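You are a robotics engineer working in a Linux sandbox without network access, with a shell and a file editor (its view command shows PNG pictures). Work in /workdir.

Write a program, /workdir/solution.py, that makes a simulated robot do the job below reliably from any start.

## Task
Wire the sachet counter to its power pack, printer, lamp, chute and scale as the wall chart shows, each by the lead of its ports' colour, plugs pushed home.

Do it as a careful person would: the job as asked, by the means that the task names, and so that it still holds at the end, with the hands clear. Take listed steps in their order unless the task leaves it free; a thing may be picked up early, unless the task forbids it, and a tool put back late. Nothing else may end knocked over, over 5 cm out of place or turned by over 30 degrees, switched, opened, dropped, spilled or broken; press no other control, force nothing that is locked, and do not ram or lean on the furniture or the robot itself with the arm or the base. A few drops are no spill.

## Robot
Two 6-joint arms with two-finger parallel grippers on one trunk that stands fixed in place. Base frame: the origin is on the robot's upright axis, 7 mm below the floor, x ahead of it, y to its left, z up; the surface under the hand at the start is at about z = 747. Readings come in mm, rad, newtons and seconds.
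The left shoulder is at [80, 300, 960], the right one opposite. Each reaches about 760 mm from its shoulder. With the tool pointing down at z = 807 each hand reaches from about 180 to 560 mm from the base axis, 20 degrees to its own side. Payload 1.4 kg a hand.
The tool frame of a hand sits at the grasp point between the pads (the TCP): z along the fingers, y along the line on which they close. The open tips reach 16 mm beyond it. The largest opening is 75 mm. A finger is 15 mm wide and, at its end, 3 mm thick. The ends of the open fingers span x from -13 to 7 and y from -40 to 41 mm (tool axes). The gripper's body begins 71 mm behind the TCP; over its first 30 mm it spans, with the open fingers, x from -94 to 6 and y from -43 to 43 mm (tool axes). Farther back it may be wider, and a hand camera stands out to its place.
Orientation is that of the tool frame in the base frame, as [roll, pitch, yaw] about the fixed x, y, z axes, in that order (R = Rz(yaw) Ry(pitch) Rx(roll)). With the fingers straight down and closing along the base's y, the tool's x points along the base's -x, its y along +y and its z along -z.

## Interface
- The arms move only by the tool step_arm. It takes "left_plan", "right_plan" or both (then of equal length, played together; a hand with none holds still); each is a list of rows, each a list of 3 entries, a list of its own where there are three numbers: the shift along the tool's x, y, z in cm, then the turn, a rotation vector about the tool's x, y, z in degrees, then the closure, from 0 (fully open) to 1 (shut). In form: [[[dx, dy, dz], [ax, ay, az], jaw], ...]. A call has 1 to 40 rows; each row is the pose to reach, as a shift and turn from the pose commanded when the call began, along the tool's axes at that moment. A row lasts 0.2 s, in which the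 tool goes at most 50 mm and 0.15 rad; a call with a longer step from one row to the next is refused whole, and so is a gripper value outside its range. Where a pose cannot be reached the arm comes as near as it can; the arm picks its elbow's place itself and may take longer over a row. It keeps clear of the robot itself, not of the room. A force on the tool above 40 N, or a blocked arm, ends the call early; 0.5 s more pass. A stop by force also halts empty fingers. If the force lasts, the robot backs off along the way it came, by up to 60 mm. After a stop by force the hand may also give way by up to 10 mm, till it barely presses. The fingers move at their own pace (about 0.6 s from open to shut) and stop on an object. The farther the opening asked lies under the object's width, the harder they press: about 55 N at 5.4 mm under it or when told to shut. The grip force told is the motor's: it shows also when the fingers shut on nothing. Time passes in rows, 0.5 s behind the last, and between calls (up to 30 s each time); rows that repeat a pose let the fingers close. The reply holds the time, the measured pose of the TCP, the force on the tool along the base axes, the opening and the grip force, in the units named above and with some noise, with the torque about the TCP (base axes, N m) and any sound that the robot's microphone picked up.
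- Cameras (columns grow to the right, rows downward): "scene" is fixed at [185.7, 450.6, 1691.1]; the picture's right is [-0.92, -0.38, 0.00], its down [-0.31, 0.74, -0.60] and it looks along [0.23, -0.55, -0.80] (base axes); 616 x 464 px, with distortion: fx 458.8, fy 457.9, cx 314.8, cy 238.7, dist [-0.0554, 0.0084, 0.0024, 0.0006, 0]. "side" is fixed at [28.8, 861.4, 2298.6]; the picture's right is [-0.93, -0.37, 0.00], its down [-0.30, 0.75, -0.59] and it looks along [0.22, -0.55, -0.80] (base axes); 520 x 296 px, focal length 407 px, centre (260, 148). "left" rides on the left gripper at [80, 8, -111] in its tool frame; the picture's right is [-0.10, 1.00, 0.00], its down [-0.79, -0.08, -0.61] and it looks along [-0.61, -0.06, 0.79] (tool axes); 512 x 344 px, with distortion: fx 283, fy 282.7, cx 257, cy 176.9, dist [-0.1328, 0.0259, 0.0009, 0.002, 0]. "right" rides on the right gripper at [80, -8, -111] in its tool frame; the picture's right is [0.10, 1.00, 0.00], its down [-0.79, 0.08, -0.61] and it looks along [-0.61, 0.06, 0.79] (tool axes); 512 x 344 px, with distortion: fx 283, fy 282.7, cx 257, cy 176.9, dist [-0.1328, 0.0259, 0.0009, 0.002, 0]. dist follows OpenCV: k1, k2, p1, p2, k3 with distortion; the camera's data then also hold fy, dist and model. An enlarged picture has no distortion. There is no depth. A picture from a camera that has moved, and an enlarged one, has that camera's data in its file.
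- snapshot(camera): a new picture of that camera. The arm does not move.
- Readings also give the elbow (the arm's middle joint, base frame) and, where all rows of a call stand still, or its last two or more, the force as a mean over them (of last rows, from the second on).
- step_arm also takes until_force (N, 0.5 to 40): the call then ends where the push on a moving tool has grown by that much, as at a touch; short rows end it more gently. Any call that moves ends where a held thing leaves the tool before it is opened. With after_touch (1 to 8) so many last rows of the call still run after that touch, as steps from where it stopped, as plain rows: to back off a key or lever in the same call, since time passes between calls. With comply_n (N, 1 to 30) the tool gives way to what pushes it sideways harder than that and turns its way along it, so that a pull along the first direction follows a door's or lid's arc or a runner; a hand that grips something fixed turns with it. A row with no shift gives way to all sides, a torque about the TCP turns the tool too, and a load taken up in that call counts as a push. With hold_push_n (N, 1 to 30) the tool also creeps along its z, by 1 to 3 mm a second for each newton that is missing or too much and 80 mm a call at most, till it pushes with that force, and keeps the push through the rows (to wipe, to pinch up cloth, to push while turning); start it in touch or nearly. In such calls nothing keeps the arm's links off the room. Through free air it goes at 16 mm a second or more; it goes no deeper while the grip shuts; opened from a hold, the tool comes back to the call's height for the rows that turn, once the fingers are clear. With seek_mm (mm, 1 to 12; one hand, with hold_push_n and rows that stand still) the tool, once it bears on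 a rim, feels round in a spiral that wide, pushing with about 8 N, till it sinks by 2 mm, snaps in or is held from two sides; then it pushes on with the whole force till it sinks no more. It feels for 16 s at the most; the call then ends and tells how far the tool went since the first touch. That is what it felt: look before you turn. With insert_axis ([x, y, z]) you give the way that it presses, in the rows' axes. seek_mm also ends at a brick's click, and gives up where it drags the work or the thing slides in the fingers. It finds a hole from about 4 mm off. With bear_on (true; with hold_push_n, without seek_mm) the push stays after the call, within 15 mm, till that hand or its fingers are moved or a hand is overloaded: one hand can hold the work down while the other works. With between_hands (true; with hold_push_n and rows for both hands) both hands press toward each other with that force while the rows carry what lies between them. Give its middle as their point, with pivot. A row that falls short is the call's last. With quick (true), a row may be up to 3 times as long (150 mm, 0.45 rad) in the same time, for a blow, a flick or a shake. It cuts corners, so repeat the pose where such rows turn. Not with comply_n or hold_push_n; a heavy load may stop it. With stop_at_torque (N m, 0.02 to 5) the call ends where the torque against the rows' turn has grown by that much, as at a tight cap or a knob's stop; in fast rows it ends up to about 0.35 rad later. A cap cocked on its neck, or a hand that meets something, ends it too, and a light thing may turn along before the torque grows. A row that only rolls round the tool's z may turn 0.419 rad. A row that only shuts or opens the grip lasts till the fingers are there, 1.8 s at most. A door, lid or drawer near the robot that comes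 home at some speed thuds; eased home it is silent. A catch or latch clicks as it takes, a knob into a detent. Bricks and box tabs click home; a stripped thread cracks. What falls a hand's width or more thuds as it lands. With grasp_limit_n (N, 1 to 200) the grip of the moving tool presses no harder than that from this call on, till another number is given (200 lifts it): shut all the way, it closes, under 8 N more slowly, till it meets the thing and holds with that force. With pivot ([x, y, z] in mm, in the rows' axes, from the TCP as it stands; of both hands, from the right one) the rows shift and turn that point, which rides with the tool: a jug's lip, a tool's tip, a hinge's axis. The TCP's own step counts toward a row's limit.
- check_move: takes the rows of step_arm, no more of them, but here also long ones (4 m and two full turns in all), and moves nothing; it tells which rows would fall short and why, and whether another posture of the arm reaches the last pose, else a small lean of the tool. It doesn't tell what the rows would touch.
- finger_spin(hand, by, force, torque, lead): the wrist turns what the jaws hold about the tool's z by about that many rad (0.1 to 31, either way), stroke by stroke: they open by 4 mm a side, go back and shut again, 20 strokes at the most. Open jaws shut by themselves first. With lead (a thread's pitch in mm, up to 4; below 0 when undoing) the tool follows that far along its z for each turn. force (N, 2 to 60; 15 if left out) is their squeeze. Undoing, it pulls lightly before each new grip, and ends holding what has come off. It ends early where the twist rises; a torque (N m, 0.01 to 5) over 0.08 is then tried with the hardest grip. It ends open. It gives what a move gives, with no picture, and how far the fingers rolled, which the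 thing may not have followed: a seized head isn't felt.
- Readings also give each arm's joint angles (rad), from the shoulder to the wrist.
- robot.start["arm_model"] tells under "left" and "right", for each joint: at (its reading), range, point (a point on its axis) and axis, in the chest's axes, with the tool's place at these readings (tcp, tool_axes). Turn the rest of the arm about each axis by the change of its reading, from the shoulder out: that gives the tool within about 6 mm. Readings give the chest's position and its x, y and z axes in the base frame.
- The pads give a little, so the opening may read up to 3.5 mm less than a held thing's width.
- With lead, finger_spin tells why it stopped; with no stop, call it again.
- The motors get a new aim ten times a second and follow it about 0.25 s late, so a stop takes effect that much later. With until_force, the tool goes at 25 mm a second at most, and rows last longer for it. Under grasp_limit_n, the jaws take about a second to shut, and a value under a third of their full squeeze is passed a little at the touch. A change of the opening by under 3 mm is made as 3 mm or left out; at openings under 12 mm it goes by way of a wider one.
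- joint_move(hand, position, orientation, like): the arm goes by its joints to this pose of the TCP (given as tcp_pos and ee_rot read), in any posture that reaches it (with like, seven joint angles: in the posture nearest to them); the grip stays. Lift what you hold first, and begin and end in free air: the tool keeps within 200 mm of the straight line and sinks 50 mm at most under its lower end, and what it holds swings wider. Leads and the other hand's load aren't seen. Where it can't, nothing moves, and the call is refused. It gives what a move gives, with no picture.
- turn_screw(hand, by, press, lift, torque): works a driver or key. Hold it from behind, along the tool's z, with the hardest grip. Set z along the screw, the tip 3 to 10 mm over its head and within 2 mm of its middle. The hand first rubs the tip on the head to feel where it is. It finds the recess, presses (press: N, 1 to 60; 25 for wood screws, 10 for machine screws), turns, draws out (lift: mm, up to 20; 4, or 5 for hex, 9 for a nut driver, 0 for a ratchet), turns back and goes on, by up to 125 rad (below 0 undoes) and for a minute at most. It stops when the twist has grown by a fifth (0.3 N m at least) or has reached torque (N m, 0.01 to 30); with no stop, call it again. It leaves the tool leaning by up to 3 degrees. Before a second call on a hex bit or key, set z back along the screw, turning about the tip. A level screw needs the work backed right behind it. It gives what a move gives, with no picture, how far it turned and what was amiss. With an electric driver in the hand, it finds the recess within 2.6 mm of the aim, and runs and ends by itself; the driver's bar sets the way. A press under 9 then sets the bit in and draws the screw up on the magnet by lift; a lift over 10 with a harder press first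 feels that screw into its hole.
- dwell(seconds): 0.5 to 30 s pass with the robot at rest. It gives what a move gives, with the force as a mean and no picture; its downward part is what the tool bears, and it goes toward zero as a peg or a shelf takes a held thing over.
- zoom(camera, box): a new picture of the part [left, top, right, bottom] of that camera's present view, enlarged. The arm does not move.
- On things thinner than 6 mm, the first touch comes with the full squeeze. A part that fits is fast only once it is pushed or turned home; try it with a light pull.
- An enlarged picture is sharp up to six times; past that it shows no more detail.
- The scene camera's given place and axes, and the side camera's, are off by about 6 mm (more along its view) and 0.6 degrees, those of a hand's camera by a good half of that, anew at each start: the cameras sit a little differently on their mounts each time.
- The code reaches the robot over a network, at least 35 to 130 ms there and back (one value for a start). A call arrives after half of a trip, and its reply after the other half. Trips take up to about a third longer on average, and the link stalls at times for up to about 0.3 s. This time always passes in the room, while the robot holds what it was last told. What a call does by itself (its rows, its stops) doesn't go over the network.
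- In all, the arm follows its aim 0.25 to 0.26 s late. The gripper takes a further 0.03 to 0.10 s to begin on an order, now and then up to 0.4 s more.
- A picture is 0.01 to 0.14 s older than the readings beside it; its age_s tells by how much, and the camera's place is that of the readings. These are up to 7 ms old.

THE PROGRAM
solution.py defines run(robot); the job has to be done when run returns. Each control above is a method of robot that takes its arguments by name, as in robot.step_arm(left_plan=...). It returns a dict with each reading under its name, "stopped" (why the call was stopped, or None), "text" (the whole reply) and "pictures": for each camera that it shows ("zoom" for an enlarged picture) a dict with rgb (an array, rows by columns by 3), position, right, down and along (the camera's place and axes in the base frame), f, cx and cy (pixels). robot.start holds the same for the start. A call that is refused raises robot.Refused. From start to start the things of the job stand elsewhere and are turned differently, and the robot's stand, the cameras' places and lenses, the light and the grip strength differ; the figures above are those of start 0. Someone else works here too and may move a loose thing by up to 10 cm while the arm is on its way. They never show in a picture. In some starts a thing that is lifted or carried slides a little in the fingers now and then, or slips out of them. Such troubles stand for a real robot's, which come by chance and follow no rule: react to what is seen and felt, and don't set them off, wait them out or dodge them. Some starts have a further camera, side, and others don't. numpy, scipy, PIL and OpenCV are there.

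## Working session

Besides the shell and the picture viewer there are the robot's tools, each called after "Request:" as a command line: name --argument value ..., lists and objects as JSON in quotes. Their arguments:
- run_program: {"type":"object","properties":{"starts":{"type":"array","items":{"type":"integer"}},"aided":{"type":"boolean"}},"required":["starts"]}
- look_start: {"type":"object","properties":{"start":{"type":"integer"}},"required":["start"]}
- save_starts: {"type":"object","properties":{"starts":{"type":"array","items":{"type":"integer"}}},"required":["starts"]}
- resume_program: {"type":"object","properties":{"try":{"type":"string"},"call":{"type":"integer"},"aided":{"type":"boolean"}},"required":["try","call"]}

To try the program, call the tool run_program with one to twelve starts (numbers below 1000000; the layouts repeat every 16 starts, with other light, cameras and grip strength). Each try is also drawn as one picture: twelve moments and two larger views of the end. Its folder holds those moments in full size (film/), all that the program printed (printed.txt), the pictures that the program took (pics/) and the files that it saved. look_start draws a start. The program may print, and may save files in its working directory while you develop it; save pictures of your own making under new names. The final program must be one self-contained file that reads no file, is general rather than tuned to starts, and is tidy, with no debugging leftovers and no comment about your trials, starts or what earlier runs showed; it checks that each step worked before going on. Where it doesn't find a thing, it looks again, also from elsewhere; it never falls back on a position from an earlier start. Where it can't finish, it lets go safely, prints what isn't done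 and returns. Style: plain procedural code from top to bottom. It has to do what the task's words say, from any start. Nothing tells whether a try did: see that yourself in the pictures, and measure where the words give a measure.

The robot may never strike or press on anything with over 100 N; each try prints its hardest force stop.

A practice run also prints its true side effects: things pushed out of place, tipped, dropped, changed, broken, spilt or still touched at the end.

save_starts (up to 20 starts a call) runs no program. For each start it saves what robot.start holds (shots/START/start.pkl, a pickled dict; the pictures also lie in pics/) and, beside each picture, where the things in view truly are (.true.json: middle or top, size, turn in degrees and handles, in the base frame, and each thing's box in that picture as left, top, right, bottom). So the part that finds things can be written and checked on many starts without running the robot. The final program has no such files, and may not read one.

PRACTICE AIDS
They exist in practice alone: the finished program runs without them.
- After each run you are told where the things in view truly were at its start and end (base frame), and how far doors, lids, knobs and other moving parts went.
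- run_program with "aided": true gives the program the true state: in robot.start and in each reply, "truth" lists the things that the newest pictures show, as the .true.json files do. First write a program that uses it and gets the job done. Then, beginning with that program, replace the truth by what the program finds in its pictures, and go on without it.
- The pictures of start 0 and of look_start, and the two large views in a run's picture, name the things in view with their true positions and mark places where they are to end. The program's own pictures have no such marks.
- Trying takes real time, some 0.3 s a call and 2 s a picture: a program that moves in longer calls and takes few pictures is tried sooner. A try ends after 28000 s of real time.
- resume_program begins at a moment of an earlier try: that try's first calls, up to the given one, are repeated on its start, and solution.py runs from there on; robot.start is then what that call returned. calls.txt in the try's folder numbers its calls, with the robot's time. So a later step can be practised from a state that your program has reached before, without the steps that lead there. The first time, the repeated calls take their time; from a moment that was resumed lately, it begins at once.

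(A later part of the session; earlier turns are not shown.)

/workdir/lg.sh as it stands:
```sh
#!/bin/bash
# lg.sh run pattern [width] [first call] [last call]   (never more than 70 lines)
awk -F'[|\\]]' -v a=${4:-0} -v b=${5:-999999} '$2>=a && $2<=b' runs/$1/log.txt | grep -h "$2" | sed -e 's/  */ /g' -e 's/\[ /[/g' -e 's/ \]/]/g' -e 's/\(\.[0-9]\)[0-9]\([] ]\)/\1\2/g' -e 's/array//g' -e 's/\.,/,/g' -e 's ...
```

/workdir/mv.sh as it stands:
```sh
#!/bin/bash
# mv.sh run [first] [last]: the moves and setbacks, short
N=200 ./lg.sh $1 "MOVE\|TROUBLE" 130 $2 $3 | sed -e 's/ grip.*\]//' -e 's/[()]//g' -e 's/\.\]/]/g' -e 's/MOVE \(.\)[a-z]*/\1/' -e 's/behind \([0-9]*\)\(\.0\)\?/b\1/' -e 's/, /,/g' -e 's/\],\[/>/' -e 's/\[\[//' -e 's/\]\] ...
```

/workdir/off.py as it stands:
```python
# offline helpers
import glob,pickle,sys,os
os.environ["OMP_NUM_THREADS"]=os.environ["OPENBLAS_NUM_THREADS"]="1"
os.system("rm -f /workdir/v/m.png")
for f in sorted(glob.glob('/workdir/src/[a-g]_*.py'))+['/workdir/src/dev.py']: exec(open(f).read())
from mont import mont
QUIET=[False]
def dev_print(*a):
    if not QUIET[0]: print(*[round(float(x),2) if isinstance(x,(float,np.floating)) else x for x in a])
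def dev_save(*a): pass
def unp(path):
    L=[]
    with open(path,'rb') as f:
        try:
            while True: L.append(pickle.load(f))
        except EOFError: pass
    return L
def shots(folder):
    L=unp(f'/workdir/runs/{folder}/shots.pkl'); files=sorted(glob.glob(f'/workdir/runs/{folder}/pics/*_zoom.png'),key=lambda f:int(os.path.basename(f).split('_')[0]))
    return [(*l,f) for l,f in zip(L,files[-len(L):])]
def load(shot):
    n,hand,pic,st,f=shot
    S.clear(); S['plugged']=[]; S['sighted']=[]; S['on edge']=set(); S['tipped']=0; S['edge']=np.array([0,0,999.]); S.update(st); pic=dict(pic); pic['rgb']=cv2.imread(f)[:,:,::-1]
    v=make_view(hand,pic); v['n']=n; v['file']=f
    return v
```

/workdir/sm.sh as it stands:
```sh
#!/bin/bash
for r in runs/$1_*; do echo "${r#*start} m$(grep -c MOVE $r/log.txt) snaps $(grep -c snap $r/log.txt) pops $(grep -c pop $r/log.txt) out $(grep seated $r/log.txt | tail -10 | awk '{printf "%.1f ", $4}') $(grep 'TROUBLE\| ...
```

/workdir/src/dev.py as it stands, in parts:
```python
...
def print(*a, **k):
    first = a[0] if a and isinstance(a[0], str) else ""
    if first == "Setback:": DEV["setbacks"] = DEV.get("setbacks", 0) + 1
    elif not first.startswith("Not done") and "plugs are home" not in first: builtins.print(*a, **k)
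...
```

Request:
run_program --starts '[4004,4011,4002]' --aided true

```text
start 4004: the program ran to its end; ended at 1225 s after 1054 calls; force stops 0; side effects: none; picture: runs/050_start4004/film.png
truly, at the start (base frame, mm): black lead middle [275.0, 197.0, 739.0]; black plug middle [337.0, 383.0, 743.0], turned -54.0 degrees; black plug middle [296.0, -15.0, 743.0], turned -174.0 degrees; white lead middle [426.0, 105.0, 742.0]; white plug middle [369.0, 289.0, 743.0], turned 48.0 degrees; white plug middle [413.0, -107.0, 743.0], turned -180.0 degrees; yellow lead middle [196.0, -22.0, 738.0]; yellow plug middle [250.0, 186.0, 743.0], turned -8.0 degrees; yellow plug middle [221.0, -216.0, 743.0], turned -129.0 degrees; red lead middle [438.0, 47.0, 740.0]; red plug middle [462.0, 262.0, 743.0], turned -13.0 degrees; red plug middle [455.0, -169.0, 743.0], turned -168.0 degrees; blue lead middle [447.0, 134.0, 739.0]; blue plug middle [405.0, 347.0, 743.0], turned 13.0 degrees; blue plug middle [462.0, -81.0, 743.0], turned 174.0 degrees; large check weight middle [460.0, 463.0, 769.0], turned 3.0 degrees
truly, at the end (base frame, mm): black lead middle [358.0, 268.0, 758.0]; black plug middle [456.0, 375.0, 777.0], turned -87.0 degrees; black plug middle [468.0, 177.0, 777.0], turned -87.0 degrees; white lead middle [356.0, 192.0, 755.0]; white plug middle [462.0, 272.0, 776.0], turned -87.0 degrees; white plug middle [470.0, 127.0, 776.0], turned -85.0 degrees; yellow lead middle [371.0, -6.0, 757.0]; yellow plug middle [476.0, 78.0, 777.0], turned -87.0 degrees; yellow plug middle [486.0, -92.0, 777.0], turned -87.0 degrees; red lead middle [401.0, -62.0, 752.0]; red plug middle [479.0, 28.0, 777.0], turned -87.0 degrees;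 red plug middle [492.0, -179.0, 777.0], turned -86.0 degrees; blue lead middle [406.0, -156.0, 754.0]; blue plug middle [482.0, -23.0, 776.0], turned -86.0 degrees; blue plug middle [498.0, -297.0, 777.0], turned -87.0 degrees; large check weight middle [460.0, 463.0, 769.0], turned 3.0 degrees
home 10 plugged 10 setbacks 0

start 4011: the program ran to its end; ended at 1391 s after 1132 calls; force stops 0; side effects: none; picture: runs/050_start4011/film.png
truly, at the start (base frame, mm): black lead middle [384.0, 93.0, 746.0]; black plug middle [364.0, 287.0, 749.0], turned -18.0 degrees; black plug middle [351.0, -115.0, 750.0], turned 157.0 degrees; white lead middle [438.0, 28.0, 745.0]; white plug middle [438.0, 221.0, 750.0], turned -29.0 degrees; white plug middle [419.0, -183.0, 749.0], turned 162.0 degrees; yellow lead middle [281.0, -45.0, 745.0]; yellow plug middle [312.0, -260.0, 749.0], turned -170.0 degrees; red lead middle [503.0, -73.0, 745.0]; red plug middle [506.0, 145.0, 749.0], turned -1.0 degrees; red plug middle [501.0, -291.0, 749.0], turned 178.0 degrees; blue lead middle [380.0, -7.0, 746.0]; blue plug middle [408.0, 208.0, 750.0], turned -12.0 degrees; blue plug middle [374.0, -224.0, 749.0], turned -180.0 degrees; large check weight middle [511.0, 410.0, 775.0], turned 2.0 degrees; large check weight middle [510.0, 464.0, 775.0], turned 2.0 degrees
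truly, at the end (base frame, mm): black lead middle [409.0, 224.0, 766.0]; black plug middle [505.0, 322.0, 782.0], turned -87.0 degrees; black plug middle [512.0, 124.0, 783.0], turned -87.0 degrees; white lead middle [417.0, 113.0, 760.0]; white plug middle [508.0, 219.0, 782.0], turned -88.0 degrees; white plug middle [512.0, 74.0, 782.0], turned -86.0 degrees; yellow lead middle [409.0, -66.0, 763.0]; yellow plug middle [517.0, 24.0, 783.0], turned -88.0 degrees; yellow plug middle [523.0, -146.0, 783.0], turned -88.0 degrees; red lead middle [417.0, -131.0, 761.0]; red plug middle [519.0, -26.0, 783.0], turned -88.0 degrees; red plug middle [526.0, -233.0, 783.0], turned -88.0 degrees; blue lead middle [433.0, -212.0, 771.0]; blue plug middle [520.0, -76.0, 783.0], turned 92.0 degrees; blue plug middle [529.0, -351.0, 782.0], turned 92.0 degrees; large check weight middle [511.0, 410.0, 775.0], turned 2.0 degrees
home 10 plugged 10 setbacks 2

start 4002: the program ran to its end; ended at 1355 s after 1170 calls; force stops 0; side effects: none; picture: runs/050_start4002/film.png
truly, at the start (base frame, mm): black lead middle [414.0, 50.0, 742.0]; black plug middle [360.0, 251.0, 746.0], turned 32.0 degrees; black plug middle [403.0, -163.0, 746.0], turned 171.0 degrees; white lead middle [454.0, -104.0, 742.0]; white plug middle [450.0, 110.0, 746.0], turned -4.0 degrees; white plug middle [468.0, -317.0, 746.0], turned 178.0 degrees; yellow lead middle [198.0, -87.0, 742.0]; yellow plug middle [252.0, 112.0, 746.0], turned -27.0 degrees; yellow plug middle [266.0, -274.0, 746.0], turned -144.0 degrees; red lead middle [468.0, -16.0, 744.0]; red plug middle [483.0, 201.0, 746.0], turned -1.0 degrees; red plug middle [426.0, -229.0, 746.0], turned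 162.0 degrees; blue lead middle [358.0, -74.0, 742.0]; blue plug middle [402.0, 131.0, 746.0], turned -6.0 degrees; blue plug middle [397.0, -270.0, 746.0], turned -147.0 degrees; large check weight middle [490.0, 376.0, 771.0], turned -1.0 degrees
truly, at the end (base frame, mm): black lead middle [375.0, 197.0, 760.0]; black plug middle [479.0, 288.0, 779.0], turned -91.0 degrees; black plug middle [475.0, 90.0, 779.0], turned -91.0 degrees; white lead middle [366.0, 122.0, 757.0]; white plug middle [477.0, 185.0, 779.0], turned -92.0 degrees; white plug middle [474.0, 40.0, 779.0], turned -91.0 degrees; yellow lead middle [365.0, -100.0, 759.0]; yellow plug middle [475.0, -10.0, 779.0], turned -91.0 degrees; yellow plug middle [472.0, -180.0, 780.0], turned -91.0 degrees; red lead middle [367.0, -160.0, 758.0]; red plug middle [474.0, -60.0, 779.0], turned -91.0 degrees; red plug middle [470.0, -267.0, 779.0], turned -91.0 degrees; blue lead middle [378.0, -246.0, 763.0]; blue plug middle [473.0, -110.0, 780.0], turned -91.0 degrees; blue plug middle [467.0, -385.0, 779.0], turned -92.0 degrees; large check weight middle [490.0, 376.0, 771.0], turned -1.0 degrees
home 10 plugged 10 setbacks 1
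```

```bash
cd /workdir && ./sm.sh 050; ./mv.sh 050_start4011 | grep blue; awk '{printf "%s", ($4=="zoom"?"z":$4=="check_move"?"c":$4=="joint_move"?"J":".")} NR%100==0{print " " NR}' runs/049_start4011/calls.txt | sed -n 4,21p; ls runs/049_start4011/pics | sed -n '200,203p'; grep -h follow runs/050_*/log.txt | awk '{print $NF}' | sort -n | tr '\n' ' '
```

```text
4002 m23 snaps 10 pops 0 out -1.8 0.5 0.0 -1.8 0.4 1.1 1.7 -0.0 1.9 0.4  959 blue plug sits askew in fingers;
4004 m20 snaps 10 pops 0 out -1.5 0.4 -0.2 -1.0 0.8 -0.0 1.5 -0.0 1.2 0.1  
4011 m23 snaps 10 pops 0 out -1.1 0.1 0.5 -1.6 0.9 0.3 1.7 0.3 1.2 0.9  292 fingers do not hold white lead;717 fingers do not hold blue lead;
[591] r blue 9 b60 -166,-66,-101>-160,-233,-60 145 
[629] r blue 9 b0 -124,-278,-60>-110,-360,-60 23 
[666] r blue 9 b0 -105,-360,-60>-130,-435,-20 19 
[703] r blue 9 b0 -142,-450,-60 2  ! MISS blue lead
[740] r blue 9 b0 -143,-449,-60>-90,-385,-60 21 
[779] r blue 9 b0 -180,-402,-120 6 s12
[830] r blue 4 b135 -110,-127,91>-187,-218,100 81 
[867] r blue 4 b90 -205,-160,66>-135,-188,60 24 
[904] r blue 4 b0 -93,-107,35 1 
c.c..zzc.z.....c..zz..........zz........zz............c..zzc.zzc.c.zzc.zzc.z...........c...zzc.zzc.c 400
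.zzc.zzc.zzc.z.......c..zz...........zz...........zz.................c..zzc.zzc.c.zzc.zzc.c.zzc.z... 500
...c..zz...........c..zzc.zzc.c.zzc.zzc.z.......c......c..zzc.zzc.c.zzc.zzc.zzc.z......c..zz........ 600
....c..zzc.zzc.c.zzc.zzc.z............c...zzc.zzc.c.zzc.zzc.c.zzc.z.......c..zz...........zz........ 700
...zz...........zz...........zz....................c..zzc.zzc.c.zzc.zzc.c.zzc.z.......c..zz......... 800
..zz...........zz...........zz...........zz....................c..zzc.zzc.c.zzc.zzc.c.z......c...... 900
c..zzc.zzc.c.zzc.zzc.c.zzc.z..........c..zz...........zz...........zz...........zz...........zz..... 1000
...............c..zzc.zzc.c.zzc.zzc.c.z.......c.......c..zzc.zzc.c.zzc.zzc.c.zzc.z......c..zz....... 1100
....zz...........zz...........zz...........zz....................c..zzc.zzc.c.zzc.zzc.c..z.......... 1200
..c..zzc.zzc.c.zzc.zzc.c.zzc.z......c..zz...........zz...........zz...........zz...........zz....... 1300
.............c..zzc.zzc.c.zzc.zzc.c.zzc.z.......c..zz...........zz...........zz...........zz........ 1400
...zz....................c..zzc.zzc.c.zzc.zzc.c.z......c......c..zzc.zzc.c.zzc.zzc.c.zzc.z......c..z 1500
z...........zz...........zz...........zz...........zz....................c..zzc.zzc.c.zzc.zzc.c.z... 1600
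...c.......c..zzc.zzc.c.zzc.zzc.c.z.........c.......c..zzc.zzc.c.zzc.zzc.c.z........c.......c..zzc.z 1700
zc.c.zzc.zzc.c.zzc.z......c..zz..............c..zzc.zzc.c.zzc.zzc.c..zzc.z........c..zz............. 1800
c..zzc.zzc.c.zzc.zzc.c.zzc.z........c..zz...........zz...........zz...........zz...........zz....... 1900
.............c..zzc.zzc.c.zzc.zzc.c.zzc.z.........c..zz...........zz...........zz...........zz...... 2000
.....zz....................c..zzc.zzc.c.zzc.zzc.1303_zoom.png
1304_zoom.json
1304_zoom.png
1317_zoom.json
13.42 13.94 14.71 15.23 16.13 16.24 16.32 16.42 16.89 17.57 17.8 17.88 18.17 18.29 18.41 18.41 18.51 18.82 19.1 19.23 19.42 20.12 20.2 20.56 20.58 20.61 21.43 22.67 22.89 
```

```bash
cd /workdir && python3 - <<'E'
import glob,cv2,numpy as np,os
def pics(r):
    F=glob.glob(f'runs/{r}/pics/*_zoom.png'); return {int(os.path.basename(f).split('_')[0]):f for f in F}
P=pics('049_start4011'); K=sorted(P); print([k for k in K if 660<k<820], [k for k in K if 1960<k<1990])
Q=pics('050_start4011'); print([k for k in sorted(Q) if 780<k<815])
E
./lg.sh 050_start4011 "held\|port\|push\|touch\|shut\|>>\|follow" 150 779 815
```

```text
[662, 663, 668, 669, 672, 673, 676, 694, 695, 698, 699, 704, 705, 708, 709, 715, 716, 719, 730, 731, 743, 744, 757, 758, 770, 771, 783, 784, 809, 810, 813, 814, 819] [1964, 1965, 1989]
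[781, 784, 785, 790, 791, 794, 795, 801]
[793] shut 16.3 0.16
[799] held [0.4 0.3 0.5 2.3 -0.0 0.0] 16.1
[800] port 9 [-0.4 0.9 -2.1] {8: 0.93, 9: 0.97}
[803] touch [0.4 0.1 -0.6]
[804] push 5 [2.0 0.8 0.4] [-6.3 -0.7 -3.] [0.3 -0.3 -0.0]
[805] push 9 [6. 0.4 0.5] [-4.6 0.0 -4.] [0.1 -0.7 0.1]
[806] push 13 [8.7 -0.0 0.2] [-11.6 0.2 -1.1] [0.3 -0.0 0.0]
[807] >> ['heard: snap']
[807] push 17 [12.7 -0. 0.4] [-13.6 -0.2 -4.7] [0.0 -0.4 0.0]
[808] follow 20 [12.8 -0.2 0.0] 18.82
```

```bash
cd /workdir && python3 - <<'E'
import glob,cv2,numpy as np,os
def pics(r):
    F=glob.glob(f'runs/{r}/pics/*_zoom.png'); return {int(os.path.basename(f).split('_')[0]):f for f in F}
P=pics('049_start4011'); Q=pics('050_start4011'); print([k for k in sorted(Q) if 815<k<870])
def im(f,t):
    i=cv2.resize(cv2.imread(f)[::-1,::-1],(420,282),interpolation=cv2.INTER_AREA); cv2.putText(i,t,(4,20),0,.6,(0,255,255),2); return i
from off import shots
sh={s[0]:s[4] for s in shots('050_start4011')}; print([k for k in sh if 779<k<802])
k=[k for k in sh if 779<k<802]
cv2.imwrite('v/m.png',np.vstack([np.hstack([im(P[k],'049 %d'%k) for k in (716,730,731)]),np.hstack([im(sh[j],'050 %d'%j) for j in (k[1],k[3],k[4])])]))
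E
```

```text
[820, 821, 824, 825, 830, 831, 834, 835, 842, 843, 846, 856, 857]
[785, 786, 789, 799, 800]
```

View /workdir/v/m.png

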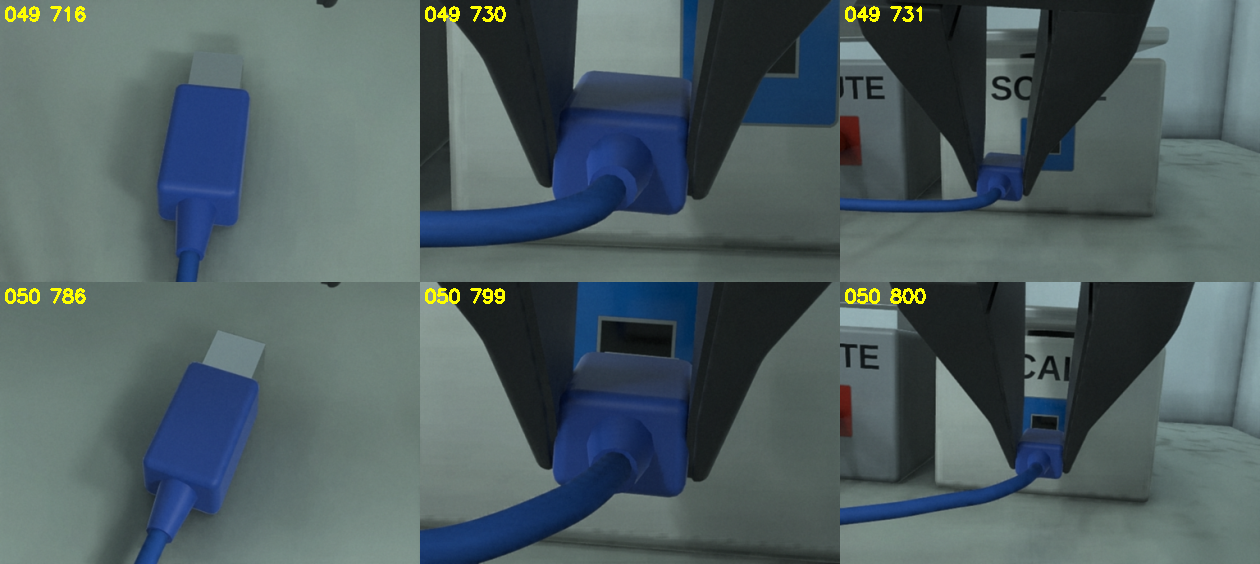

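```bash
cd /workdir && ls && wc -l src/*.py && ls -d tries/049* 2>/dev/null | head -3; ls -d */049* | head
```

```text
a.txt
b.txt
cache
cordfit.pkl
ed.py
final.py
final_1.py
lg.sh
lib.py
lint.py
missed.pkl
mont.py
mp.py
mv.sh
off.py
pics
poses.pkl
res.sh
runs
sh.py
shots
sm.sh
snaps.py
solution.py
src
src_022
src_023
src_024
src_028
src_031
src_032
src_041
src_048
src_handover
src_v1
start0
t1.py
t10.py
t11.py
t12.py
t13.py
t14.py
t15.py
t16.py
t17.py
t18.py
t19.py
t2.py
t20.py
t21.py
t22.py
t23.py
t24.py
t25.py
t26.py
t3.py
t30.py
t31.py
t32.py
t33.py
t34.py
t35.py
t36.py
t4.py
t40.py
t41.py
t42.py
t43.py
t44.py
t45.py
t46.py
t47.py
t48.py
t5.py
t50.py
t51.py
t52.py
t53.py
t54.py
t55.py
t56.py
t57.py
t58.py
t59.py
t6.py
t60.py
t61.py
t62.py
t7.py
t8.py
t9.py
tab.py
tr.py
v
views.pkl
x29.py
x33.py
   360 src/a_base.py
   361 src/b_cal.py
   159 src/c_plan.py
   253 src/d_see.py
    79 src/dev.py
    52 src/e1.py
    48 src/e2.py
    33 src/e3.py
    20 src/e4.py
    88 src/e5.py
    34 src/e6.py
     8 src/e7.py
    69 src/e8.py
    67 src/e9.py
   354 src/e_grip.py
   359 src/f_plan.py
    33 src/kin0.py
    87 src/mot0.py
    90 src/vis0.py
     6 src/x1.py
  2560 total
runs/049_start4000
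runs/049_start4001
runs/049_start4002
runs/049_start4003
runs/049_start4004
runs/049_start4005
runs/049_start4006
runs/049_start4007
runs/049_start4008
runs/049_start4009
```

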